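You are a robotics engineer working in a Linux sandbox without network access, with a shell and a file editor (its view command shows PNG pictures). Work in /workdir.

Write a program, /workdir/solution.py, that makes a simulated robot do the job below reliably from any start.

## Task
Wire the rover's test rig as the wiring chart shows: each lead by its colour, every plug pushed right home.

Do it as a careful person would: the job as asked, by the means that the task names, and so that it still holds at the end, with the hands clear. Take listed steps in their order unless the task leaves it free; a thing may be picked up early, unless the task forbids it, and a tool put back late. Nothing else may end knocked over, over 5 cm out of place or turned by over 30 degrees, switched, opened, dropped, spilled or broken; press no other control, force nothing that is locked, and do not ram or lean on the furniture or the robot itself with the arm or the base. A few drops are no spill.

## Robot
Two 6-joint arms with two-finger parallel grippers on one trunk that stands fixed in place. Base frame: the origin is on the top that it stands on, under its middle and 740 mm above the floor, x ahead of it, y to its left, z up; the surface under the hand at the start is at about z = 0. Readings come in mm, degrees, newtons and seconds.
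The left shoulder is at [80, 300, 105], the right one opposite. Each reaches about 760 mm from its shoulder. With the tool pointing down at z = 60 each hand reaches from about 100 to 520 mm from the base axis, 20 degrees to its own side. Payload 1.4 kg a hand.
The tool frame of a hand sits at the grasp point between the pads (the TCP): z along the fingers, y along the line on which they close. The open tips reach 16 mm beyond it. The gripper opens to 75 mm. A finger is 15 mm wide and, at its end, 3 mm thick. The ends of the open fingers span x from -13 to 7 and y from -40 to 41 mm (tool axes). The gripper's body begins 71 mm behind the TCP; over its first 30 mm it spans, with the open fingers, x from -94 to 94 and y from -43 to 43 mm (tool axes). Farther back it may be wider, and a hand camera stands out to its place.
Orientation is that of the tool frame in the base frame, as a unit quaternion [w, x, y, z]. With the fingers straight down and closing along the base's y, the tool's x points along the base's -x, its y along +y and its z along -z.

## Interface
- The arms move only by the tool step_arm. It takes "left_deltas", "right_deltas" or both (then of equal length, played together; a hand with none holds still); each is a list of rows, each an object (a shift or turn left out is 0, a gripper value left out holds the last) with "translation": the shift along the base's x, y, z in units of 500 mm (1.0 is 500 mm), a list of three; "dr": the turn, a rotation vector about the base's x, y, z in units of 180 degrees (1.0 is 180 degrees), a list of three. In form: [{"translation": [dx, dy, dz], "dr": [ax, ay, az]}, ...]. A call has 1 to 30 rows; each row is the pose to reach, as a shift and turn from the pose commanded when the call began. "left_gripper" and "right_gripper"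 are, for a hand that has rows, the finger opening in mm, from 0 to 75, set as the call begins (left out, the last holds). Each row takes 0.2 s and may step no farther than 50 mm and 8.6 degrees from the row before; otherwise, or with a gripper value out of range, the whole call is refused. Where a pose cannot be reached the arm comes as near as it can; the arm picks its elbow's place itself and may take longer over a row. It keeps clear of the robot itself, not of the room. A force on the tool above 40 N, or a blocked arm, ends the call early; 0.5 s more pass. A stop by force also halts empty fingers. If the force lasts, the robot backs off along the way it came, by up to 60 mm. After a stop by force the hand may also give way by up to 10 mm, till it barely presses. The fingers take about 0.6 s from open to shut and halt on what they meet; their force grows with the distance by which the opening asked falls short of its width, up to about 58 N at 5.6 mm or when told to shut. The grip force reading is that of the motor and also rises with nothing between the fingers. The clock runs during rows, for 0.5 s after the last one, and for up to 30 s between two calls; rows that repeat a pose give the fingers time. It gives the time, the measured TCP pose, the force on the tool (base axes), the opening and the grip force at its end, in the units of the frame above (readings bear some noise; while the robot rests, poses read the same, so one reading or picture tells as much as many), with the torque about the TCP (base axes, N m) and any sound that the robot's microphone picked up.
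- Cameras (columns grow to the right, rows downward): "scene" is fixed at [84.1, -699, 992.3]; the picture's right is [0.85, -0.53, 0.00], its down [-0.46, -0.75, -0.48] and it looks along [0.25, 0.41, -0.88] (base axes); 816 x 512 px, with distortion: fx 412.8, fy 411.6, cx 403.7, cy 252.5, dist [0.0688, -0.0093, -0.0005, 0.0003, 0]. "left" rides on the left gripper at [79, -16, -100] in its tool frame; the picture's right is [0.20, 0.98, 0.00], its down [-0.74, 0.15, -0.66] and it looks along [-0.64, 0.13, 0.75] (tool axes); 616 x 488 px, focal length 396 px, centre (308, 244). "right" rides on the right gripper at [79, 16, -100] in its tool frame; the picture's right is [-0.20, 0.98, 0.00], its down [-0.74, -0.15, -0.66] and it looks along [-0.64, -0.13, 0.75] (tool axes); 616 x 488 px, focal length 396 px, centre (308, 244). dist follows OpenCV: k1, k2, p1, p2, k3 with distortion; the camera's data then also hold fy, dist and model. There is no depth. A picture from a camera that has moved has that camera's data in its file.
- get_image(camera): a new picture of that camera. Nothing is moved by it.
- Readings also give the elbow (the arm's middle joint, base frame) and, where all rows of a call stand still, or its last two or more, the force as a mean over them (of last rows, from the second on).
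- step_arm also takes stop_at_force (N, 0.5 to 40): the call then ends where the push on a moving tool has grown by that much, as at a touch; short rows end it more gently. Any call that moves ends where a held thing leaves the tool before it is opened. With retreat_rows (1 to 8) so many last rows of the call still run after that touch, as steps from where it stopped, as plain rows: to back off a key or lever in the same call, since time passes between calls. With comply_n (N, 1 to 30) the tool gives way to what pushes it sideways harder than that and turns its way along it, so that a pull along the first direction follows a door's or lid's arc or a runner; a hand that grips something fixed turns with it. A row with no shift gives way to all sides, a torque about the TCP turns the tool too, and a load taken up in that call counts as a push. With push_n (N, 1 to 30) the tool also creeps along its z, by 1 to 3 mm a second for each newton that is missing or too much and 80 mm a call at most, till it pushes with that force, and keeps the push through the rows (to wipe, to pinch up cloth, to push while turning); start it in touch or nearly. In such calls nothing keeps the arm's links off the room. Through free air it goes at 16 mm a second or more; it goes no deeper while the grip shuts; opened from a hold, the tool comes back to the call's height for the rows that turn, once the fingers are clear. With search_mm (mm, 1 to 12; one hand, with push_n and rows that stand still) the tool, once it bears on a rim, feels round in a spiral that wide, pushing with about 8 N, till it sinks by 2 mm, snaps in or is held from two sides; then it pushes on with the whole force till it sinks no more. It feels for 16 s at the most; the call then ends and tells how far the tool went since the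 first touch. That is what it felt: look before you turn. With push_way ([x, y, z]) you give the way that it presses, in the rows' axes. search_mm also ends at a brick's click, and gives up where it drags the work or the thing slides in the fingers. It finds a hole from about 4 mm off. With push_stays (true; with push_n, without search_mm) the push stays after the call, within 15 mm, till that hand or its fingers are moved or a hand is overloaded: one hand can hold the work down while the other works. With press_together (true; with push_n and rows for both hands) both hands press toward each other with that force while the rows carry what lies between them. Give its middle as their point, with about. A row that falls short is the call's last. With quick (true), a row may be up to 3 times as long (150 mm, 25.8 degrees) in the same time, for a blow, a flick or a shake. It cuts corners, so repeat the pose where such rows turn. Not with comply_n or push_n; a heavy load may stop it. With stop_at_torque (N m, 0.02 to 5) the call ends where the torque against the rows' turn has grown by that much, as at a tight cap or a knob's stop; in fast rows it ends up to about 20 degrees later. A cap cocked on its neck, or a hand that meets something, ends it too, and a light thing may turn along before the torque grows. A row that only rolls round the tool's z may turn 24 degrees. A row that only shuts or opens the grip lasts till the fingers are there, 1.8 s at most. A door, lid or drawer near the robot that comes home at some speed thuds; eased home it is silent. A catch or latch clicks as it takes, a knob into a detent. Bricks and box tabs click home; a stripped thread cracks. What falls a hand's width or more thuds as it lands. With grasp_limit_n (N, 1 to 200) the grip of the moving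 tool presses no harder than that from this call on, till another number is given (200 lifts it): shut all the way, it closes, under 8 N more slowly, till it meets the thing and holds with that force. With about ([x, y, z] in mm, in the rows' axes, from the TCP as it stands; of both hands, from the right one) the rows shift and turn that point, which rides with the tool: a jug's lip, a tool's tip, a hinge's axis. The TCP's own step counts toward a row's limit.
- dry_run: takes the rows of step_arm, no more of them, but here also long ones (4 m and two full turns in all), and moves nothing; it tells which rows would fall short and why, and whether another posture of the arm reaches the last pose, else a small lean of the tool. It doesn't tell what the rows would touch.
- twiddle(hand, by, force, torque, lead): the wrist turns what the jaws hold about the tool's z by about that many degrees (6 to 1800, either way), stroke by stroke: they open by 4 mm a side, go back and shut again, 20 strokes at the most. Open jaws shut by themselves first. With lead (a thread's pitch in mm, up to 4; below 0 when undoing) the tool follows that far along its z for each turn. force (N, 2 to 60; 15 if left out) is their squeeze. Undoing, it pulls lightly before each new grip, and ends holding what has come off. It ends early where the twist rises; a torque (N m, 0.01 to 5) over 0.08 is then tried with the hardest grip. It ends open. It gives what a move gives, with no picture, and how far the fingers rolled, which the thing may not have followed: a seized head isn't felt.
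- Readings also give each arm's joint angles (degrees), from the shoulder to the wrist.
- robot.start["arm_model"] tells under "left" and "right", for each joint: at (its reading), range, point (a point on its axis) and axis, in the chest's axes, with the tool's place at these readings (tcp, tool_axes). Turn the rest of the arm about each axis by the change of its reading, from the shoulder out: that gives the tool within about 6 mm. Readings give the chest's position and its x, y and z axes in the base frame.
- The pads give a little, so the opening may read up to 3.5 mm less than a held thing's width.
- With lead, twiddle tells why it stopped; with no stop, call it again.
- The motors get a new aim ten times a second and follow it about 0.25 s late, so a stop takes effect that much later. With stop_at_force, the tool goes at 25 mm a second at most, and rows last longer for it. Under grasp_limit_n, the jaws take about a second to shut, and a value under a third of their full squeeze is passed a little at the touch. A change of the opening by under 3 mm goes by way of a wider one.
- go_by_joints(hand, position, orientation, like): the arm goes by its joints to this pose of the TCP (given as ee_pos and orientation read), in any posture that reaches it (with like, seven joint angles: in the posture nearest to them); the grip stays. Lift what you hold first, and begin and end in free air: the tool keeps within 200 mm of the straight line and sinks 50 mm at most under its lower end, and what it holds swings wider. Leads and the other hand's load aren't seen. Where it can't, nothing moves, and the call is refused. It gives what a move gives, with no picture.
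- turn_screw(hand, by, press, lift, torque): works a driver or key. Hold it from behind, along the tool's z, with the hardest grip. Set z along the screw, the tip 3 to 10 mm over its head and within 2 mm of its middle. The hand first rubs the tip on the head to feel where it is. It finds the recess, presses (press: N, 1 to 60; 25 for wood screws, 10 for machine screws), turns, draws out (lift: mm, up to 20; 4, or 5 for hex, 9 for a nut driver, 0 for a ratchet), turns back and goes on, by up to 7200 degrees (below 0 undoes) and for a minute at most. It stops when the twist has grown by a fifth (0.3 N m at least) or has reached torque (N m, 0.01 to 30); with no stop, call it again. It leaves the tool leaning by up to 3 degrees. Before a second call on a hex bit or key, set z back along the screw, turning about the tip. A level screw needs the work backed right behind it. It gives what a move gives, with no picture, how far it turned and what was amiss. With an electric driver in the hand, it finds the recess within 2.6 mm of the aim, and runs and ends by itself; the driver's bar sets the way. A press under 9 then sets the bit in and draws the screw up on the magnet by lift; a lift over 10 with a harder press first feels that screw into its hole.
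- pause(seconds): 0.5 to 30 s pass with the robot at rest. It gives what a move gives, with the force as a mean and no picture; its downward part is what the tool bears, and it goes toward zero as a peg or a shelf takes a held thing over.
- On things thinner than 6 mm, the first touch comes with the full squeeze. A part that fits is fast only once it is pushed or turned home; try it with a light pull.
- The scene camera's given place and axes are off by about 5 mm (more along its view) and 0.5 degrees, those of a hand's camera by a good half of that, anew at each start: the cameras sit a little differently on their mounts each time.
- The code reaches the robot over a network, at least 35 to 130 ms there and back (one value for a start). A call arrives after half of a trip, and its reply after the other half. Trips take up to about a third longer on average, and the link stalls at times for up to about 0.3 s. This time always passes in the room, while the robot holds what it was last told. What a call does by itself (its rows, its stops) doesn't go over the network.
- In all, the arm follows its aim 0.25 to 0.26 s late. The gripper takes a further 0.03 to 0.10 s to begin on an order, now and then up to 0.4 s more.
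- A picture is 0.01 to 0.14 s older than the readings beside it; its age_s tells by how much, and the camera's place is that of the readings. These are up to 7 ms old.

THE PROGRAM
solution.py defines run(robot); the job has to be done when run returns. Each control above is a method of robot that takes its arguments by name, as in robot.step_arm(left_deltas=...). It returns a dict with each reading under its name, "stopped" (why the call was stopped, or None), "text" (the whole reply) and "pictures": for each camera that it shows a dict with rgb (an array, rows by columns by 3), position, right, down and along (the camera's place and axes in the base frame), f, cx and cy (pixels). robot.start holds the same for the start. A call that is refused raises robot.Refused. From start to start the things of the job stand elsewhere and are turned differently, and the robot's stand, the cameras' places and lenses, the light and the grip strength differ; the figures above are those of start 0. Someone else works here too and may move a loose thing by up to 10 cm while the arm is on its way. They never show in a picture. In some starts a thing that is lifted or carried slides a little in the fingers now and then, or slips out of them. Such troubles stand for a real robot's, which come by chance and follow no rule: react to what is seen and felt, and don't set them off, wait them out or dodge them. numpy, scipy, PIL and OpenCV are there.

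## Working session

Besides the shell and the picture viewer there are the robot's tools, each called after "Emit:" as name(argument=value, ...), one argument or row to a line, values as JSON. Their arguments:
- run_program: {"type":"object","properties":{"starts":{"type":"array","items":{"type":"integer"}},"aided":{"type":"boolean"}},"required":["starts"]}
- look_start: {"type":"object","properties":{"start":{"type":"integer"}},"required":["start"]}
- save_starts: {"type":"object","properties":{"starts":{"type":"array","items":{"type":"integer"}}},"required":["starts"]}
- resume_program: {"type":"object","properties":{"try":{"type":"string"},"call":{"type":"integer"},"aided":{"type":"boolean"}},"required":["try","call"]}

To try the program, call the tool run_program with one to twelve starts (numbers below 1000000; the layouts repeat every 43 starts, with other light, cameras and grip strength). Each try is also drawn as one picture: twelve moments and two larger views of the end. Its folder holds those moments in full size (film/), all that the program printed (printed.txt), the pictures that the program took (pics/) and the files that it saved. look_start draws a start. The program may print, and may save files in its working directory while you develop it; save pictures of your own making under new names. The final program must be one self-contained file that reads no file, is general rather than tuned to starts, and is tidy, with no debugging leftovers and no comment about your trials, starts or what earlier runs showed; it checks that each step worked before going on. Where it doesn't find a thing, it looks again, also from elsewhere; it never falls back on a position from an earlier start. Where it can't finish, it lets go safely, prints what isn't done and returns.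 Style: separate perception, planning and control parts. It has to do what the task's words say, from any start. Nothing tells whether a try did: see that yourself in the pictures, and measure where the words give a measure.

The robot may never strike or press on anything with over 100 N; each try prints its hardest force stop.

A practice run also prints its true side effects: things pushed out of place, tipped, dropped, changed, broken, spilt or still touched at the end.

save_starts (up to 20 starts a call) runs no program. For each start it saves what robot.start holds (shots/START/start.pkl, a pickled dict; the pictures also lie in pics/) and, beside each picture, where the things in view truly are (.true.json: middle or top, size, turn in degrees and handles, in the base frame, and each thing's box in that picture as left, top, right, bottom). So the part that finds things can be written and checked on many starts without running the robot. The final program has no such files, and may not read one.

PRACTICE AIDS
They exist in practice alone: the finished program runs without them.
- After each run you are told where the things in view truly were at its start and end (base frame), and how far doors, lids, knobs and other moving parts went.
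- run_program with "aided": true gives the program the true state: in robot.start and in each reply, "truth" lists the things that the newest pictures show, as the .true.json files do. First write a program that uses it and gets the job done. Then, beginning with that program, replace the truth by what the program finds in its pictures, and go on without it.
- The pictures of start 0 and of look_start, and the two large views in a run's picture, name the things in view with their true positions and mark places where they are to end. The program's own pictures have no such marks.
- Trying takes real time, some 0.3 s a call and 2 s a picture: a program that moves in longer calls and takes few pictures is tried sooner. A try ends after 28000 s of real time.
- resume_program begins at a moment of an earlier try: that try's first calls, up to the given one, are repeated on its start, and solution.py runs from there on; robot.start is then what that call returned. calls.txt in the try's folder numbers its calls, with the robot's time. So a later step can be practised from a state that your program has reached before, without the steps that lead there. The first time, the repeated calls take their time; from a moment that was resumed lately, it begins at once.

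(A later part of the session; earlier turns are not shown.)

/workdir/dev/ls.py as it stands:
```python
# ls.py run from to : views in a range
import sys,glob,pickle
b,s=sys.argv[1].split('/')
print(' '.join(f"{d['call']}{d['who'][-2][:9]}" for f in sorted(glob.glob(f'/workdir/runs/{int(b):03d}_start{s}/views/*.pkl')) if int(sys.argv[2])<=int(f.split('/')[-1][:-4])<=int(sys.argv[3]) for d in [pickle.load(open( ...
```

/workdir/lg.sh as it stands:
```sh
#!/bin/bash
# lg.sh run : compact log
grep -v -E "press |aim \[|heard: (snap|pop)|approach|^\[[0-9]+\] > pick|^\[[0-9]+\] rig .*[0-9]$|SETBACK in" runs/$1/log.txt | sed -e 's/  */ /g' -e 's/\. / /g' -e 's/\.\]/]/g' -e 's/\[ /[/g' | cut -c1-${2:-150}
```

Emit:
run_program(
  starts=[1,6,9,13,15,16,19,22,28,8,33,40],
  aided=true,
)

```text
start 1: the program ran to its end; ended at 1725 s after 1195 calls; force stops 0; side effects: none; picture: runs/047_start1/film.png
truly, at the start (base frame, mm): yellow patch lead middle [280.0, 660.0, 4.0]; yellow jack plug middle [129.0, 680.0, 6.0], turned -101.0 degrees; yellow jack plug middle [432.0, 648.0, 6.0], turned -101.0 degrees; red patch lead middle [410.0, -141.0, 3.0]; red jack plug middle [258.0, -153.0, 6.0], turned -86.0 degrees; red jack plug middle [563.0, -130.0, 6.0], turned -86.0 degrees; white patch lead middle [305.0, 664.0, 3.0]; white jack plug middle [165.0, 724.0, 6.0], turned -105.0 degrees; white jack plug middle [442.0, 598.0, 6.0], turned -110.0 degrees; green patch lead middle [483.0, -250.0, 3.0]; green jack plug middle [631.0, -213.0, 6.0], turned -76.0 degrees; blue patch lead middle [466.0, 541.0, 3.0]; blue jack plug middle [319.0, 585.0, 6.0], turned -106.0 degrees; blue jack plug middle [613.0, 499.0, 6.0], turned -106.0 degrees
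truly, at the end (base frame, mm): yellow patch lead middle [349.0, 226.0, 65.0]; yellow jack plug middle [303.0, 259.0, 51.0], turned 35.0 degrees; yellow jack plug middle [358.0, 165.0, 51.0], turned -90.0 degrees; red patch lead middle [327.0, 229.0, 90.0]; red jack plug middle [291.0, 225.0, 51.0], turned 60.0 degrees; red jack plug middle [399.0, 290.0, 51.0], turned -106.0 degrees; white patch lead middle [310.0, 121.0, 56.0]; white jack plug middle [337.0, 102.0, 51.0], turned -172.0 degrees; white jack plug middle [280.0, 190.0, 51.0], turned -99.0 degrees; green patch lead middle [321.0, 211.0, 62.0]; green jack plug middle [379.0, 227.0, 51.0], turned 88.0 degrees; green jack plug middle [269.0, 156.0, 51.0], turned -147.0 degrees; blue patch lead middle [264.0, 68.0, 69.0]; blue jack plug middle [316.0, 39.0, 51.0], turned 60.0 degrees; blue jack plug middle [257.0, 122.0, 51.0], turned -105.0 degrees; test rig middle [337.0, 171.0, 22.0], turned -108.0 degrees
[628] Trying again: the fingers did not close on the red plug alone.
[1194] Every lead is wired as the chart shows.

start 6: the program ran to its end; ended at 1839 s after 1199 calls; force stops 0; side effects: none; picture: runs/047_start6/film.png
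truly, at the start (base frame, mm): yellow patch lead middle [259.0, 650.0, 3.0]; yellow jack plug middle [106.0, 655.0, 6.0], turned -91.0 degrees; yellow jack plug middle [412.0, 647.0, 6.0], turned -91.0 degrees; red patch lead middle [257.0, -160.0, 3.0]; red jack plug middle [109.0, -168.0, 6.0], turned -72.0 degrees; red jack plug middle [397.0, -212.0, 6.0], turned -120.0 degrees; white patch lead middle [418.0, 490.0, 3.0]; white jack plug middle [275.0, 543.0, 6.0], turned -110.0 degrees; white jack plug middle [562.0, 438.0, 6.0], turned -110.0 degrees; green patch lead middle [294.0, -208.0, 5.0]; green jack plug middle [412.0, -117.0, 6.0], turned -48.0 degrees; blue patch lead middle [412.0, 665.0, 3.0]; blue jack plug middle [268.0, 717.0, 6.0], turned -110.0 degrees; blue jack plug middle [556.0, 614.0, 6.0], turned -110.0 degrees
truly, at the end (base frame, mm): yellow patch lead middle [292.0, 197.0, 76.0]; yellow jack plug middle [351.0, 161.0, 51.0], turned 117.0 degrees; yellow jack plug middle [262.0, 224.0, 51.0], turned -95.0 degrees; red patch lead middle [291.0, 214.0, 83.0]; red jack plug middle [265.0, 189.0, 51.0], turned 61.0 degrees; red jack plug middle [337.0, 293.0, 51.0], turned -73.0 degrees; white patch lead middle [303.0, 107.0, 67.0]; white jack plug middle [269.0, 153.0, 51.0], turned 30.0 degrees; white jack plug middle [358.0, 96.0, 51.0], turned 12.0 degrees; green patch lead middle [299.0, 189.0, 69.0]; green jack plug middle [344.0, 227.0, 51.0], turned -26.0 degrees; green jack plug middle [273.0, 117.0, 51.0], turned -51.0 degrees; blue patch lead middle [297.0, 31.0, 117.0]; blue jack plug middle [364.0, 30.0, 51.0], turned 29.0 degrees; blue jack plug middle [277.0, 81.0, 51.0], turned -74.0 degrees; test rig middle [329.0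, 159.0, 22.0], turned -84.0 degrees
[461] Trying again: the white plug slipped out of the fingers.
[1010] Trying again: the fingers did not close on the blue plug alone.
[1198] Every lead is wired as the chart shows.

start 9: the program ran to its end; ended at 1825 s after 1291 calls; force stops 1, the hardest at 40 N; side effects: none; picture: runs/047_start9/film.png
truly, at the start (base frame, mm): yellow patch lead middle [507.0, 136.0, 3.0]; yellow jack plug middle [361.0, 184.0, 6.0], turned -108.0 degrees; red patch lead middle [411.0, -562.0, 3.0]; red jack plug middle [265.0, -607.0, 6.0], turned -73.0 degrees; red jack plug middle [558.0, -519.0, 6.0], turned -73.0 degrees; white patch lead middle [323.0, 129.0, 3.0]; white jack plug middle [170.0, 133.0, 6.0], turned -91.0 degrees; white jack plug middle [476.0, 127.0, 6.0], turned -91.0 degrees; green patch lead middle [328.0, -633.0, 3.0]; green jack plug middle [182.0, -677.0, 6.0], turned -73.0 degrees; green jack plug middle [475.0, -588.0, 6.0], turned -73.0 degrees; blue patch lead middle [273.0, 231.0, 3.0]; blue jack plug middle [123.0, 205.0, 6.0], turned -80.0 degrees; blue jack plug middle [424.0, 257.0, 6.0], turned -80.0 degrees; test rig middle [331.0, -187.0, 22.0], turned -110.0 degrees; wiring chart middle [604.0, -183.0, 133.0], turned -89.0 degrees
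truly, at the end (base frame, mm): yellow patch lead middle [337.0, -120.0, 64.0]; yellow jack plug middle [291.0, -97.0, 51.0], turned 103.0 degrees; yellow jack plug middle [341.0, -194.0, 51.0], turned -72.0 degrees; red patch lead middle [318.0, -123.0, 88.0]; red jack plug middle [278.0, -130.0, 51.0], turned 81.0 degrees; red jack plug middle [390.0, -71.0, 51.0], turned -111.0 degrees; white patch lead middle [299.0, -236.0, 60.0]; white jack plug middle [317.0, -255.0, 51.0], turned -153.0 degrees; white jack plug middle [265.0, -164.0, 51.0], turned -119.0 degrees; green patch lead middle [312.0, -145.0, 60.0]; green jack plug middle [365.0, -133.0, 54.0], turned 27.0 degrees; green jack plug middle [251.0, -197.0, 51.0], turned -104.0 degrees; blue patch lead middle [235.0, -281.0, 112.0]; blue jack plug middle [292.0, -317.0, 51.0], turned -61.0 degrees; blue jack plug middle [238.0, -231.0, 51.0], turned -81.0 degrees; test rig middle [320.0, -186.0, 22.0], turned -112.0 degrees
[1290] Every lead is wired as the chart shows.

start 13: the program ran to its end; ended at 1574 s after 1080 calls; force stops 0; side effects: none; picture: runs/047_start13/film.png
truly, at the start (base frame, mm): yellow patch lead middle [409.0, 130.0, 3.0]; yellow jack plug middle [256.0, 136.0, 6.0], turned -92.0 degrees; yellow jack plug middle [562.0, 125.0, 6.0], turned -92.0 degrees; red patch lead middle [510.0, -523.0, 3.0]; red jack plug middle [369.0, -463.0, 6.0], turned -113.0 degrees; red jack plug middle [650.0, -584.0, 6.0], turned -113.0 degrees; white patch lead middle [351.0, 118.0, 3.0]; white jack plug middle [209.0, 177.0, 6.0], turned -112.0 degrees; white jack plug middle [493.0, 61.0, 6.0], turned -112.0 degrees; green patch lead middle [422.0,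 -650.0, 3.0]; green jack plug middle [275.0, -607.0, 6.0], turned -106.0 degrees; green jack plug middle [569.0, -692.0, 6.0], turned -106.0 degrees; blue patch lead middle [474.0, 192.0, 3.0]; blue jack plug middle [619.0, 240.0, 6.0], turned -72.0 degrees; test rig middle [337.0, -192.0, 22.0], turned -76.0 degrees; wiring chart middle [605.0, -244.0, 133.0], turned -91.0 degrees
truly, at the end (base frame, mm): yellow patch lead middle [304.0, -191.0, 68.0]; yellow jack plug middle [262.0, -136.0, 51.0], turned 115.0 degrees; yellow jack plug middle [359.0, -187.0, 51.0], turned -35.0 degrees; red patch lead middle [298.0, -147.0, 91.0]; red jack plug middle [271.0, -171.0, 51.0], turned 94.0 degrees; red jack plug middle [328.0, -59.0, 51.0], turned -80.0 degrees; white patch lead middle [324.0, -243.0, 83.0]; white jack plug middle [374.0, -252.0, 51.0], turned 91.0 degrees; white jack plug middle [279.0, -206.0, 51.0], turned -66.0 degrees; green patch lead middle [294.0, -166.0, 66.0]; green jack plug middle [288.0, -241.0, 51.0], turned 20.0 degrees; green jack plug middle [343.0, -123.0, 51.0], turned -156.0 degrees; blue patch lead middle [334.0, -318.0, 126.0]; blue jack plug middle [296.0, -276.0, 51.0], turned 92.0 degrees; blue jack plug middle [390.0, -315.0, 51.0], turned -50.0 degrees; test rig middle [337.0, -192.0, 22.0], turned -76.0 degrees
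[265] Trying again: the green plug slipped out of the fingers.
[1079] Every lead is wired as the chart shows.

start 15: the program ran to its end; ended at 1922 s after 1227 calls; force stops 0; side effects: none; picture: runs/047_start15/film.png
truly, at the start (base frame, mm): yellow patch lead middle [283.0, 640.0, 3.0]; yellow jack plug middle [143.0, 703.0, 6.0], turned -114.0 degrees; yellow jack plug middle [423.0, 578.0, 6.0], turned -114.0 degrees; red patch lead middle [324.0, -182.0, 3.0]; red jack plug middle [172.0, -166.0, 6.0], turned -96.0 degrees; red jack plug middle [476.0, -199.0, 6.0], turned -96.0 degrees; white patch lead middle [278.0, 496.0, 3.0]; white jack plug middle [126.0, 515.0, 6.0], turned -97.0 degrees; white jack plug middle [430.0, 478.0, 6.0], turned -97.0 degrees; green patch lead middle [308.0, -295.0, 3.0]; green jack plug middle [461.0, -308.0, 6.0], turned -95.0 degrees; blue patch lead middle [395.0, 684.0, 3.0]; blue jack plug middle [244.0, 659.0, 10.0], turned -80.0 degrees; blue jack plug middle [546.0, 709.0, 6.0], turned -80.0 degrees
truly, at the end (base frame, mm): yellow patch lead middle [322.0, 308.0, 62.0]; yellow jack plug middle [286.0, 315.0, 51.0], turned 85.0 degrees; yellow jack plug middle [374.0, 250.0, 51.0], turned -72.0 degrees; red patch lead middle [334.0, 298.0, 86.0]; red jack plug middle [289.0, 279.0, 51.0], turned -125.0 degrees; red jack plug middle [363.0, 382.0, 51.0], turned -178.0 degrees; white patch lead middle [318.0, 196.0, 91.0]; white jack plug middle [379.0, 185.0, 51.0], turned 55.0 degrees; white jack plug middle [292.0, 243.0, 51.0], turned -91.0 degrees; green patch lead middle [321.0, 238.0, 76.0]; green jack plug middle [368.0, 316.0, 51.0], turned -18.0 degrees; green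 jack plug middle [295.0, 208.0, 51.0], turned -73.0 degrees; blue patch lead middle [315.0, 117.0, 101.0]; blue jack plug middle [385.0, 119.0, 51.0], turned 68.0 degrees; blue jack plug middle [298.0, 172.0, 51.0], turned -153.0 degrees; test rig middle [352.0, 249.0, 22.0], turned -85.0 degrees
[734] Trying again: socket LEFT MOTOR could not be made out.
[767] Trying again: the red plug is not where it was seen.
[1113] Trying again: the blue plug slipped out of the fingers.
[1226] Every lead is wired as the chart shows.

start 16: the program ran to its end; ended at 1875 s after 1231 calls; force stops 0; side effects: none; picture: runs/047_start16/film.png
truly, at the start (base frame, mm): yellow patch lead middle [516.0, 140.0, 3.0]; yellow jack plug middle [363.0, 148.0, 6.0], turned -93.0 degrees; red patch lead middle [334.0, -512.0, 3.0]; red jack plug middle [184.0, -542.0, 6.0], turned -79.0 degrees; red jack plug middle [485.0, -484.0, 6.0], turned -79.0 degrees; white patch lead middle [300.0, 259.0, 3.0]; white jack plug middle [444.0, 311.0, 6.0], turned -70.0 degrees; green patch lead middle [282.0, -675.0, 3.0]; green jack plug middle [129.0, -685.0, 6.0], turned -86.0 degrees; green jack plug middle [434.0, -664.0, 6.0], turned -86.0 degrees; blue patch lead middle [349.0, 205.0, 3.0]; blue jack plug middle [495.0, 161.0, 6.0], turned -103.0 degrees; test rig middle [325.0, -205.0, 22.0], turned -102.0 degrees; wiring chart middle [624.0, -223.0, 133.0], turned -90.0 degrees
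truly, at the end (base frame, mm): yellow patch lead middle [260.0, 34.0, 9.0]; yellow jack plug middle [293.0, 37.0, 6.0], turned -159.0 degrees; red patch lead middle [300.0, -115.0, 90.0]; red jack plug middle [374.0, -80.0, 51.0], turned -77.0 degrees; red jack plug middle [274.0, -157.0, 51.0], turned -3.0 degrees; white patch lead middle [300.0, -261.0, 70.0]; white jack plug middle [267.0, -192.0, 51.0], turned -163.0 degrees; white jack plug middle [333.0, -274.0, 51.0], turned 142.0 degrees; green patch lead middle [321.0, -170.0, 86.0]; green jack plug middle [360.0, -144.0, 51.0], turned 122.0 degrees; green jack plug middle [259.0, -228.0, 51.0], turned -167.0 degrees; blue patch lead middle [254.0, -304.0, 74.0]; blue jack plug middle [252.0, -263.0, 51.0], turned 179.0 degrees; blue jack plug middle [320.0, -338.0, 51.0], turned 127.0 degrees; test rig middle [325.0, -205.0, 22.0], turned -102.0 degrees; wiring chart middle [624.0, -223.0, 133.0], turned -90.0 degrees
[109] Trying again: the yellow plug sits badly in the fingers.
[121] Trying again: the yellow plug lies out of reach.
[127] Trying again: the yellow plug lies out of reach.
[150] Trying again: the yellow plug lies out of reach.
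[178] Trying again: the yellow plug lies out of reach.
[220] Trying again: the green plug sits badly in the fingers.
[445] Trying again: the white plug slipped out of the fingers.
[657] Trying again: the red plug slipped out of the fingers.
[695] Trying again: the red plug slipped out of the fingers.
[864] Trying again: the red plug slipped out of the fingers.
[975] Trying again: the fingers did not close on the blue plug alone.
[1009] Trying again: the blue plug lies out of reach.
[1040] Trying again: the blue plug lies out of reach.
[1228] Trying again: the yellow plug lies out of reach.
[1230] Not done, since dev cap. Still to be wired: yellow.

start 19: the program ran to its end; ended at 2397 s after 1502 calls; force stops 2, the hardest at 40 N; side effects: none; picture: runs/047_start19/film.png
truly, at the start (base frame, mm): yellow patch lead middle [260.0, 173.0, 4.0]; yellow jack plug middle [111.0, 172.0, 6.0], turned -96.0 degrees; yellow jack plug middle [396.0, 232.0, 6.0], turned -53.0 degrees; red patch lead middle [305.0, -507.0, 3.0]; red jack plug middle [163.0, -564.0, 6.0], turned -68.0 degrees; red jack plug middle [447.0, -451.0, 6.0], turned -68.0 degrees; white patch lead middle [343.0, 153.0, 3.0]; white jack plug middle [197.0, 199.0, 6.0], turned -107.0 degrees; white jack plug middle [490.0, 110.0, 6.0], turned -104.0 degrees; green patch lead middle [245.0, -682.0, 3.0]; green jack plug middle [93.0, -661.0, 6.0], turned -98.0 degrees; green jack plug middle [397.0, -702.0, 6.0], turned -98.0 degrees; blue patch lead middle [437.0, 277.0, 3.0]; blue jack plug middle [285.0, 295.0, 6.0], turned -96.0 degrees; blue jack plug middle [589.0, 261.0, 6.0], turned -96.0 degrees; test rig middle [315.0, -175.0, 22.0], turned -107.0 degrees
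truly, at the end (base frame, mm): yellow patch lead middle [347.0, 86.0, 42.0]; yellow jack plug middle [340.0, 137.0, 25.0], turned -3.0 degrees; red patch lead middle [231.0, 9.0, 30.0]; red jack plug middle [307.0, 59.0, 51.0], turned 82.0 degrees; red jack plug middle [140.0, -35.0, 6.0], turned -141.0 degrees; white patch lead middle [332.0, 196.0, 12.0]; white jack plug middle [208.0, 274.0, 6.0], turned -144.0 degrees; green patch lead middle [342.0, 28.0, 46.0]; green jack plug middle [346.0, 54.0, 25.0], turned 55.0 degrees; blue patch lead middle [455.0, 292.0, 3.0]; blue jack plug middle [312.0, 253.0, 6.0], turned -65.0 degrees; blue jack plug middle [593.0, 256.0, 6.0], turned -127.0 degrees; wiring chart middle [616.0, -218.0, 133.0], turned -92.0 degrees; test rig middle [351.0, 4.0, 22.0], turned -110.0 degrees
[461] Trying again: the yellow plug has left socket TILT SENSOR.
[585] Trying again: the right arm was stopped: stopped in row 3 (right hand): the force on the tool passed its limit at 40 N (the readings are from after the stop); the commanded pose is now the measured one.
[627] Trying again: the fingers did not close on the yellow plug alone.
[647] Trying again: socket A could not be made out.
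[680] Trying again: the white plug lies out of reach.
[704] Trying again: the fingers did not close on the white plug alone.
[792] Trying again: the white plug lies out of reach.
[942] Trying again: socket LEFT MOTOR is out of reach.
[988] Trying again: socket LEFT MOTOR is out of reach.
[1119] Trying again: socket LEFT MOTOR is out of reach.
[1162] Trying again: socket LEFT MOTOR is out of reach.
[1343] Trying again: the yellow plug has left socket A.
[1446] Trying again: socket LEFT MOTOR is out of reach.
[1491] Trying again: socket LEFT MOTOR is out of reach.
[1501] Not done, since dev cap. Still to be wired: red, yellow, white, blue.

start 22: the program ran to its end; ended at 2219 s after 1571 calls; force stops 3, the hardest at 40 N; side effects: none; picture: runs/047_start22/film.png
truly, at the start (base frame, mm): yellow patch lead middle [424.0, 128.0, 3.0]; yellow jack plug middle [273.0, 152.0, 6.0], turned -99.0 degrees; yellow jack plug middle [575.0, 105.0, 6.0], turned -99.0 degrees; red patch lead middle [472.0, -536.0, 3.0]; red jack plug middle [320.0, -549.0, 6.0], turned -85.0 degrees; red jack plug middle [625.0, -525.0, 6.0], turned -85.0 degrees; white patch lead middle [318.0, 168.0, 3.0]; white jack plug middle [165.0, 170.0, 6.0], turned -90.0 degrees; white jack plug middle [471.0, 168.0, 6.0], turned -90.0 degrees; green patch lead middle [314.0, -703.0, 3.0]; green jack plug middle [167.0, -747.0, 6.0], turned -73.0 degrees; green jack plug middle [460.0, -658.0, 6.0], turned -73.0 degrees; blue patch lead middle [451.0, 194.0, 3.0]; blue jack plug middle [298.0, 192.0, 6.0], turned -89.0 degrees; blue jack plug middle [604.0, 198.0, 6.0], turned -89.0 degrees; test rig middle [369.0, -174.0, 22.0], turned -93.0 degrees
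truly, at the end (base frame, mm): yellow patch lead middle [355.0, -117.0, 59.0]; yellow jack plug middle [312.0, -100.0, 51.0], turned 73.0 degrees; yellow jack plug middle [391.0, -175.0, 51.0], turned 72.0 degrees; red patch lead middle [342.0, -90.0, 87.0]; red jack plug middle [310.0, -136.0, 51.0], turned 127.0 degrees; red jack plug middle [397.0, -44.0, 51.0], turned -96.0 degrees; white patch lead middle [325.0, -217.0, 60.0]; white jack plug middle [309.0, -172.0, 51.0], turned -66.0 degrees; white jack plug middle [387.0, -241.0, 51.0], turned -71.0 degrees; green patch lead middle [340.0, -131.0, 67.0]; green jack plug middle [307.0, -207.0, 51.0], turned 74.0 degrees; green jack plug middle [394.0, -110.0, 51.0], turned -65.0 degrees; blue patch lead middle [312.0, -272.0, 98.0]; blue jack plug middle [305.0, -243.0, 55.0], turned 71.0 degrees; blue jack plug middle [384.0, -307.0, 51.0], turned -23.0 degrees; test rig middle [369.0, -174.0, 22.0], turned -93.0 degrees
[908] Trying again: the blue plug is not where it was seen.
[921] Trying again: the blue plug is not where it was seen.
[959] Trying again: the fingers did not close on the blue plug alone.
[1114] Trying again: the right arm was stopped: stopped in row 1 (right hand): the force on the tool passed its limit at 40 N (the readings are from after the stop); the commanded pose is now the measured one.
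[1570] Not done, since dev cap. Still to be wired: none.

start 28: the program ran to its end; ended at 1954 s after 1093 calls; force stops 3, the hardest at 45 N; side effects: rig green lead b is still touched; rig board is still touched; rig white lead is still touched; rig green lead is still touched; rig blue lead is still touched; picture: runs/047_start28/film.png
truly, at the start (base frame, mm): yellow patch lead middle [271.0, 530.0, 3.0]; yellow jack plug middle [118.0, 529.0, 6.0], turned -89.0 degrees; yellow jack plug middle [424.0, 533.0, 6.0], turned -89.0 degrees; red patch lead middle [406.0, -106.0, 3.0]; red jack plug middle [254.0, -94.0, 6.0], turned -95.0 degrees; red jack plug middle [559.0, -119.0, 6.0], turned -95.0 degrees; white patch lead middle [464.0, 601.0, 3.0]; white jack plug middle [311.0, 585.0, 6.0], turned -84.0 degrees; white jack plug middle [616.0, 618.0, 6.0], turned -84.0 degrees; green patch lead middle [508.0, -257.0, 3.0]; green jack plug middle [363.0, -306.0, 6.0], turned -71.0 degrees; green jack plug middle [653.0, -206.0, 6.0], turned -71.0 degrees; blue patch lead middle [269.0, 694.0, 3.0]; blue jack plug middle [122.0, 652.0, 6.0], turned -74.0 degrees; blue jack plug middle [416.0, 738.0, 6.0], turned -74.0 degrees; test rig middle [327.0, 216.0, 22.0], turned -101.0 degrees
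truly, at the end (base frame, mm): yellow patch lead middle [359.0, -288.0, 278.0]; yellow jack plug middle [328.0, -332.0, 253.0], turned -49.0 degrees; yellow jack plug middle [429.0, -302.0, 283.0], turned 155.0 degrees; red patch lead middle [451.0, -329.0, 270.0]; red jack plug middle [475.0, -258.0, 173.0], turned -36.0 degrees; red jack plug middle [431.0, -402.0, 296.0], turned -174.0 degrees; white patch lead middle [329.0, -298.0, 265.0]; white jack plug middle [276.0, -296.0, 234.0], turned -41.0 degrees; white jack plug middle [371.0, -262.0, 262.0], turned 170.0 degrees; green patch lead middle [355.0, -277.0, 255.0]; green jack plug middle [343.0, -243.0, 252.0], turned -47.0 degrees; green jack plug middle [364.0, -294.0, 250.0], turned -172.0 degrees; blue patch lead middle [386.0, -271.0, 263.0]; blue jack plug middle [350.0, -371.0, 232.0], turned -37.0 degrees; blue jack plug middle [379.0, -317.0, 242.0], turned -177.0 degrees; test rig middle [349.0, -315.0, 227.0], turned 146.0 degrees
[423] Trying again: the white plug is not where it was seen.
[440] Trying again: the fingers did not close on the white plug alone.
[773] Trying again: the red plug slipped out of the fingers.
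[813] Trying again: the red plug slipped out of the fingers.
[830] Trying again: the red plug is not where it was seen.
[844] Trying again: the red plug lies out of reach.
[856] Trying again: the red plug lies out of reach.
[867] Trying again: the red plug is not where it was seen.
[968] Trying again: the blue plug sits badly in the fingers.
[984] Trying again: the blue plug is not where it was seen.
[1006] Trying again: the left arm was stopped: stopped in row 2 (left hand): the force on the tool passed its limit at 40 N (the readings are from after the stop); the commanded pose is now the measured one.
[1025] Trying again: the left arm was stopped: stopped in row 2 (left hand): the force on the tool passed its limit at 45 N (the readings are from after the stop); the commanded pose is now the measured one.
[1045] Trying again: the left arm was stopped: stopped in row 2 (left hand): the force on the tool passed its limit at 43 N (the readings are from after the stop); the commanded pose is now the measured one.
[1076] Trying again: the blue plug is not where it was seen.
[1088] Not done, since dev cap. Still to be wired: red, blue.

start 8: the program ran to its end; ended at 2259 s after 1568 calls; force stops 0; side effects: none; picture: runs/047_start8/film.png
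truly, at the start (base frame, mm): yellow patch lead middle [285.0, 669.0, 3.0]; yellow jack plug middle [134.0, 692.0, 6.0], turned -98.0 degrees; yellow jack plug middle [437.0, 648.0, 6.0], turned -98.0 degrees; red patch lead middle [266.0, -181.0, 3.0]; red jack plug middle [116.0, -153.0, 6.0], turned -101.0 degrees; red jack plug middle [417.0, -205.0, 6.0], turned -98.0 degrees; white patch lead middle [488.0, 515.0, 3.0]; white jack plug middle [336.0, 531.0, 6.0], turned -90.0 degrees; white jack plug middle [636.0, 479.0, 6.0], turned -105.0 degrees; green patch lead middle [348.0, -234.0, 3.0]; green jack plug middle [498.0, -205.0, 6.0], turned -76.0 degrees; blue patch lead middle [317.0, 562.0, 3.0]; blue jack plug middle [166.0, 541.0, 6.0], turned -82.0 degrees; blue jack plug middle [469.0, 584.0, 6.0], turned -82.0 degrees; test rig middle [301.0, 211.0, 22.0], turned -78.0 degrees
truly, at the end (base frame, mm): yellow patch lead middle [259.0, 211.0, 59.0]; yellow jack plug middle [307.0, 169.0, 51.0], turned 65.0 degrees; yellow jack plug middle [212.0, 223.0, 51.0], turned -53.0 degrees; red patch lead middle [232.0, 223.0, 65.0]; red jack plug middle [219.0, 188.0, 51.0], turned 91.0 degrees; red jack plug middle [281.0, 298.0, 51.0], turned -82.0 degrees; white patch lead middle [249.0, 113.0, 59.0]; white jack plug middle [320.0, 104.0, 51.0], turned 97.0 degrees; white jack plug middle [226.0, 153.0, 51.0], turned -73.0 degrees; green patch lead middle [245.0, 192.0, 71.0]; green jack plug middle [294.0, 234.0, 51.0], turned 26.0 degrees; green jack plug middle [234.0, 118.0, 51.0], turned -48.0 degrees; blue patch lead middle [267.0, 49.0, 76.0]; blue jack plug middle [241.0, 82.0, 51.0], turned 103.0 degrees; blue jack plug middle [333.0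, 40.0, 51.0], turned 1.0 degrees; test rig middle [285.0, 165.0, 22.0], turned -79.0 degrees
[758] Trying again: the red plug sits badly in the fingers.
[1289] Trying again: the blue plug has left socket E.
[1449] Trying again: the blue plug sits badly in the fingers.
[1567] Every lead is wired as the chart shows.

start 33: the program ran to its end; ended at 1662 s after 1166 calls; force stops 1, the hardest at 40 N; side effects: none; picture: runs/047_start33/film.png
truly, at the start (base frame, mm): yellow patch lead middle [316.0, 195.0, 3.0]; yellow jack plug middle [167.0, 176.0, 6.0], turned -91.0 degrees; yellow jack plug middle [449.0, 263.0, 6.0], turned -51.0 degrees; red patch lead middle [523.0, -622.0, 3.0]; red jack plug middle [370.0, -618.0, 6.0], turned -91.0 degrees; red jack plug middle [676.0, -626.0, 6.0], turned -91.0 degrees; white patch lead middle [464.0, 115.0, 3.0]; white jack plug middle [322.0, 171.0, 6.0], turned -112.0 degrees; white jack plug middle [609.0, 65.0, 6.0], turned -107.0 degrees; green patch lead middle [414.0, -564.0, 3.0]; green jack plug middle [263.0, -591.0, 6.0], turned -79.0 degrees; green jack plug middle [564.0, -535.0, 6.0], turned -79.0 degrees; blue patch lead middle [399.0, 168.0, 3.0]; blue jack plug middle [247.0, 152.0, 6.0], turned -83.0 degrees; blue jack plug middle [551.0, 188.0, 6.0], turned -81.0 degrees; test rig middle [314.0, -200.0, 22.0], turned -88.0 degrees
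truly, at the end (base frame, mm): yellow patch lead middle [308.0, -137.0, 71.0]; yellow jack plug middle [252.0, -130.0, 51.0], turned 135.0 degrees; yellow jack plug middle [337.0, -199.0, 51.0], turned -105.0 degrees; red patch lead middle [287.0, -148.0, 83.0]; red jack plug middle [253.0, -166.0, 51.0], turned 100.0 degrees; red jack plug middle [332.0, -67.0, 51.0], turned -93.0 degrees; white patch lead middle [298.0, -264.0, 69.0]; white jack plug middle [255.0, -202.0, 51.0], turned 114.0 degrees; white jack plug middle [339.0, -265.0, 51.0], turned -80.0 degrees; green patch lead middle [301.0, -165.0, 67.0]; green jack plug middle [334.0, -133.0, 51.0], turned -119.0 degrees; green jack plug middle [256.0, -238.0, 51.0], turned 171.0 degrees; blue patch lead middle [268.0, -317.0, 110.0]; blue jack plug middle [257.0, -274.0, 51.0], turned 87.0 degrees; blue jack plug middle [341.0, -331.0, 51.0], turned -152.0 degrees; test rig middle [315.0, -200.0, 22.0], turned -88.0 degrees
[77] Trying again: the yellow plug lies out of reach.
[384] Trying again: the right arm was stopped: stopped in row 1 (right hand): the force on the tool passed its limit at 40 N (the readings are from after the stop); the commanded pose is now the measured one.
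[1165] Every lead is wired as the chart shows.

start 40: the program ran to its end; ended at 1482 s after 1005 calls; force stops 0; side effects: none; picture: runs/047_start40/film.png
truly, at the start (base frame, mm): yellow patch lead middle [252.0, 180.0, 3.0]; yellow jack plug middle [110.0, 122.0, 6.0], turned -67.0 degrees; yellow jack plug middle [392.0, 240.0, 6.0], turned -67.0 degrees; red patch lead middle [492.0, -519.0, 3.0]; red jack plug middle [352.0, -579.0, 6.0], turned -67.0 degrees; red jack plug middle [633.0, -459.0, 6.0], turned -67.0 degrees; white patch lead middle [358.0, 256.0, 3.0]; white jack plug middle [217.0, 195.0, 6.0], turned -67.0 degrees; white jack plug middle [498.0, 317.0, 6.0], turned -67.0 degrees; green patch lead middle [331.0, -554.0, 3.0]; green jack plug middle [181.0, -524.0, 6.0], turned -101.0 degrees; green jack plug middle [481.0, -584.0, 6.0], turned -101.0 degrees; blue patch lead middle [435.0, 195.0, 3.0]; blue jack plug middle [286.0, 160.0, 6.0], turned -76.0 degrees; blue jack plug middle [584.0, 232.0, 6.0], turned -76.0 degrees; test rig middle [336.0, -221.0, 22.0], turned -85.0 degrees
truly, at the end (base frame, mm): yellow patch lead middle [325.0, -161.0, 67.0]; yellow jack plug middle [359.0, -219.0, 51.0], turned 83.0 degrees; yellow jack plug middle [271.0, -154.0, 51.0], turned -77.0 degrees; red patch lead middle [307.0, -163.0, 86.0]; red jack plug middle [274.0, -190.0, 51.0], turned 124.0 degrees; red jack plug middle [347.0, -87.0, 51.0], turned -74.0 degrees; white patch lead middle [322.0, -289.0, 75.0]; white jack plug middle [277.0, -226.0, 51.0], turned 123.0 degrees; white jack plug middle [364.0, -284.0, 51.0], turned -96.0 degrees; green patch lead middle [315.0, -178.0, 82.0];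 green jack plug middle [353.0, -153.0, 51.0], turned 103.0 degrees; green jack plug middle [280.0, -261.0, 51.0], turned -98.0 degrees; blue patch lead middle [309.0, -357.0, 79.0]; blue jack plug middle [283.0, -297.0, 51.0], turned 64.0 degrees; blue jack plug middle [370.0, -350.0, 51.0], turned -92.0 degrees; test rig middle [337.0, -220.0, 22.0], turned -85.0 degrees
[184] Trying again: the yellow plug slipped out of the fingers.
[1004] Every lead is wired as the chart shows.
```

```bash
cd /workdir && ./lg.sh 047_start19 170 | awk -F'[][]' '$2>=230 && $2<=720' | grep -v "aim\|approach" | head -70
```

```text
[235] gap A yellow -0.75 true y0.0 y0.0
[236] < push_again -0.75 2s
[236] WIRED yellow twist 137 yaws [138.0, -116.0] z (101.0, 114.0) | y101
[236] search [green[84 -671 3] rig[540 -10] y172 d-0 s0.79 green[384 -713 3] rig[493 289] y-8 d0 s0.74]
[249] < pick [green[382 -706 11] rig[487 286] y-8 d-0 s0.75 G(right t28 away)] 1s
[249] > lay_out right L(D end [214 91] land [256 165]) 335
[252] swivel S([72 -28 18.5] y-17 a-61 t35)
[274] sits True slant 6.8 s 12.5 x 9.5 y 0.7 sc 0.71
[308] PUSH True green D slant 7.9 s 14.7 x 7.9 y 0.3 sc 0.70 t444 w839 c33
[311] gap D green 0.5 true y0.0 y0.0 g0.0
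[314] search [green[240 -377 15] rig[214 55] y-53 d46 s0.61]
[327] < pick [green[238 -378 6] rig[215 52] y-47 d0 s0.78 G(right t28 away)] 1s
[327] swivel S([72 -28 18.5] y-17 a-61 t35)
[348] sits True slant 9.9 s 14.3 x 8.1 y 0.4 sc 0.58
[414] ! stopped stopped in row 3 (right hand): the force on the tool passed its limit at 40 N (the readings are from after the stop); the commanded pose is now the measur
[416] PUSH True green RANGE SENSOR slant 9.6 s 14.1 x 8.2 y 0.4 sc 0.67 t597 w1238 c41
[419] gap RANGE SENSOR green 2.25 true y0.0 y0.0 g3.0 g0.0
[420] > push_again right green 6
[438] gap RANGE SENSOR green 1.75 true y0.0 y0.0 g3.0 g0.0
[439] < push_again 1.75 2s
[445] UNDER RANGE SENSOR (3.5, 'yellow') true y0.0 y0.0 g3.0 g0.0
[445] stroke ('right', 7, np.float64(110.0)) 110.0
[461] grip 6.3 30.1 at [324.7 -178.9 64.1]
[461] ** Trying again: the yellow plug has left socket TILT SENSOR t665 w1396 c47
[484] search []
[484] > lay_out_anew yellow 0
[484] > unplug right yellow 0
[504] < unplug yellow[1 0 10] rig[-78 -284] y0 d-78 s1.00 1s
[504] > lay_out right L(A end [-256 78] land [-303 150]) 255
[542] PUSH True yellow A slant 8.0 s 14.4 x 6.7 y 0.4 sc 0.73 t787 w1639 c56
[545] gap A yellow 2.0 true y0.0 g0.0
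[546] > push_again right yellow 0
[564] gap A yellow 1.0 true y0.0 g0.0
[565] < push_again 1.00 1s
[565] WIRED yellow twist nan yaws [-120.0] z (46.0, 80.0) | y46 g48
[567] search [yellow[452 57 10] rig[-232 180] y22 d5 s0.86]
[577] < pick [yellow[444 53 21] rig[-229 173] y45 d21 s0.33 G(right t28 away)] 2s
[577] swivel S([-36 -28 18.5] y-4 a-41 t35)
[584] ! stopped stopped in row 3 (right hand): the force on the tool passed its limit at 40 N (the readings are from after the stop); the commanded pose is now the measur
[585] ** Trying again: the right arm was stopped: stopped in row 3 (right hand): the force on the tool passed its limit at 40 N (the readings are from after the stop); th
[587] > put_down right L(A end [-262 -62] land [-345 -30])
[596] search [yellow[203 94 16] rig[-176 -79] y-140 d36 s0.78]
[596] > rearrange yellow[203 94 16] rig[-176 -79] y-140 d36 s0.78 0
[607] < pick [yellow[205 91 7] rig[-173 -76] y-152 d32 s0.68 G(left t7 away)] 2s
[607] > lay_down left yellow[205 91 7] rig[-173 -76] y-152 d32 s0.68 G(left t7 away) yellow[299 179 6] rig[-271 8] y72 d-0 s0.00
[613] WIRED yellow twist nan yaws [-101.0] z (51.0, 81.0) | y51 g48
[615] (not registered)
[615] search [yellow[340 175 28] rig[-271 49] y-40 d49 s0.69]
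[615] > rearrange yellow[340 175 28] rig[-271 49] y-40 d49 s0.69 0
[627] grip 0.3 43.9 at [332.2 165.2 36.8]
[627] ** Trying again: the fingers did not close on the yellow plug alone t933 w1885 c71
[633] (not registered)
[635] (not registered)
[637] (not registered)
[639] (not registered)
[641] (not registered)
[644] search [yellow[337 172 9] rig[-299 24] y21 d8 s0.81]
[644] > lay_out_anew yellow 0
[644] > unplug right yellow 0
[647] (not registered)
[647] ** Trying again: socket A could not be made out t972 w1928 c81
[649] (not registered)
[651] (not registered)
[653] (not registered)
[655] (not registered)
[657] (not registered)
[657] search [white[199 201 3] rig[-291 -117] y162 d-0 s0.97 white[479 112 2] rig[-275 175] y-15 d1 s0.92]
[672] < pick [white[212 204 11] rig[-298 -106] y-174 d-0 s0.79 G(left t7 toward)] 1s
[672] > lay_down left white[212 204 11] rig[-298 -106] y-174 d-0 s0.79 G(left t7 toward) white[201 137 6] rig[-230 -100] y140 d-0 s0.00
[677] search [white[201 137 6] rig[-230 -100] y140 d-0 s0.00 white[479 112 2] rig[-275 175] y-15 d1 s0.92]
```

```bash
cd /workdir && ./lg.sh 047_start28 170 | awk -F'[][]' '$2>=690' | grep -v "aim\|approach" | head -80
```

```text
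[700] sits True slant 9.6 s 13.6 x 9.0 y -0.2 sc 0.86
[730] PUSH True red LEFT MOTOR slant 9.8 s 14.2 x 8.7 y -0.1 sc 0.87 t1101 w1931 c81
[733] gap LEFT MOTOR red 0.0 true y0.0 y0.0 r0.0 w0.0 w0.0 g0.0 g0.0
[736] search [red[341 556 9] rig[-338 3] y75 d16 s0.94]
[750] < pick [red[340 557 10] rig[-338 2] y74 d19 s0.75 G(left t22 away)] 1s
[750] swivel S([-150 -41 0] y-12 a-49 t35)
[771] ! stopped stopped in row 3 (left hand): the held thing left the tool; the commanded pose is now the measured one
[773] grip 0.1 13.7 at [238.2 390.9 23.4]
[773] ** Trying again: the red plug slipped out of the fingers t1164 w2075 c85
[777] ! heard: thud
[792] search []
[792] > lay_out_anew red 5
[792] > unplug left red 5
[810] < unplug red[1 0 10] rig[180 -239] y0 d-78 s1.00 1s
[810] > lay_out left L(B end [140 -94] land [227 -78]) 255
[813] ** Trying again: the red plug slipped out of the fingers t1242 w2239 c102
[815] ! heard: thud, thud
[818] (not registered)
[820] (not registered)
[822] (not registered)
[828] (not registered)
[828] search [red[329 -127 8] rig[343 73] y-64 d3 s0.42]
[830] ** Trying again: the red plug is not where it was seen t1293 w2313 c128
[832] (not registered)
[834] (not registered)
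[836] (not registered)
[839] (not registered)
[841] search [red[322 -90 -1] rig[305 70] y21 d-0 s0.42]
[844] ** Trying again: the red plug lies out of reach t1343 w2389 c154
[846] (not registered)
[848] (not registered)
[850] (not registered)
[853] (not registered)
[853] search [red[309 -95 6] rig[309 56] y-158 d1 s0.50 red[391 0 15] rig[223 149] y40 d-1 s0.49]
[856] ** Trying again: the red plug lies out of reach t1383 w2443 c175
[858] (not registered)
[860] (not registered)
[862] (not registered)
[864] search [red[375 -57 16] rig[278 126] y130 d-1 s0.69 red[303 -135 1] rig[348 46] y-172 d0 s0.66]
[867] ** Trying again: the red plug is not where it was seen t1420 w2498 c194
[870] (not registered)
[872] (not registered)
[874] (not registered)
[874] search [blue[132 664 2] rig[-465 -33] y-165 d-0 s0.88 blue[424 742 7] rig[-510 265] y14 d-1 s0.85]
[888] < pick [blue[133 654 10] rig[-455 -34] y-164 d3 s0.81 G(left t7 toward)] 1s
[888] > lay_down left blue[133 654 10] rig[-455 -34] y-164 d3 s0.81 G(left t7 toward) blue[72 602 6] rig[-410 -100] y-160 d-0 s0.00
[893] search [blue[72 602 6] rig[-410 -100] y-160 d-0 s0.00 blue[343 710 7] rig[-487 182] y22 d-0 s0.00]
[904] < pick [blue[347 718 4] rig[-494 186] y26 d2 s0.51 G(left t28 away)] 1s
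[904] > lay_out left L(E end [272 6] land [339 64]) 335
[907] swivel S([72 -28 18.5] y6 a-60 t35)
[909] (not registered)
[929] (not registered)
[929] sits False slant 56.2 s 11.7 x 13.5 y 0.9 sc 0.45
[929] swivel S([72 -28 18.5] y6 a-45 t35)
[931] (not registered)
[949] (not registered)
[949] sits False slant 49.6 s 9.7 x 17.8 y 0.5 sc 0.46
[949] swivel S([72 -28 18.5] y6 a-45 t35)
[951] (not registered)
[966] (not registered)
[966] sits True slant 39.2 s 10.4 x 7.3 y 1.0 sc 0.52
[968] (not registered)
[968] ** Trying again: the blue plug sits badly in the fingers t1638 w2843 c255
[970] > put_down left L(E end [272 6] land [339 64])
[976] (not registered)
[978] (not registered)
[980] (not registered)
[982] search [blue[265 -39 0] rig[248 19] y-110 d1 s0.70 blue[279 -99 -2] rig[310 26] y-60 d1 s0.49]
[984] ** Trying again: the blue plug is not where it was seen t1687 w2920 c274
[986] (not registered)
[988] (not registered)
[990] (not registered)
[993] (not registered)
[993] search [blue[271 -75 16] rig[285 21] y-66 d0 s0.77 blue[259 -11 15] rig[220 16] y-103 d2 s0.57]
[1005] ! stopped stopped in row 2 (left hand): the force on the tool passed its limit at 40 N (the readings are from after the stop); the commanded pose is now the measur
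[1006] ** Trying again: the left arm was stopped: stopped in row 2 (left hand): the force on the tool passed its limit at 40 N (the readings are from after the stop); the
[1011] (not registered)
[1013] (not registered)
[1015] (not registered)
[1017] search [blue[273 -95 4] rig[305 21] y-54 d-1 s0.75 blue[253 -43 10] rig[251 7] y-113 d-0 s0.66]
```

```bash
cd /workdir/dev && export OMP_NUM_THREADS=1 && python3 ls.py 47/19 414 620 && python3 ls.py 47/28 745 830 && cat vs.py && python3 vs.py 4 .6 1.2 47/19:443 47/19:447 47/19:463 47/19:486 47/19:504 47/19:545 47/19:579 47/19:589 47/28:752 47/28:779 47/28:794 47/28:818
```

```text
419g 422push_agai 438g 441look_unde 443look_unde 445look_unde 447turn 466find_rig_ 469view_of 472view_of 475view_of 477view_of 479view_of 482view_of 484view_of 486unplug 509il 519il 528il 545g 548push_agai 564g 567view_of 569inspect 571pick 579swivel 593find_rig_ 596view_of 598inspect 600pick 615view_of 617inspect 619pick
752swivel 778find_rig_ 780view_of 782view_of 784view_of 786view_of 788view_of 790view_of 792view_of 794unplug 818find_rig_ 820find_rig_ 822find_rig_ 825view_of 828view_of 830inspect
# vs.py cols scale gain run:call ... : montage of chosen views
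exec(open('/workdir/dev/lib.py').read())
cols,k,g=int(sys.argv[1]),float(sys.argv[2]),float(sys.argv[3]); ims=[]
for a in sys.argv[4:]:
    v=V(a); im=cv2.resize(bgr(v,g),None,fx=k,fy=k,interpolation=cv2.INTER_AREA); cv2.putText(im,f"{a} {v.d['call']} {v.side[0]} {v.d['who'][-2]}",(4,12),0,.42,(0,255,255),1); ims.append(im)
mont(ims,cols,'/workdir/v/m.png')
```

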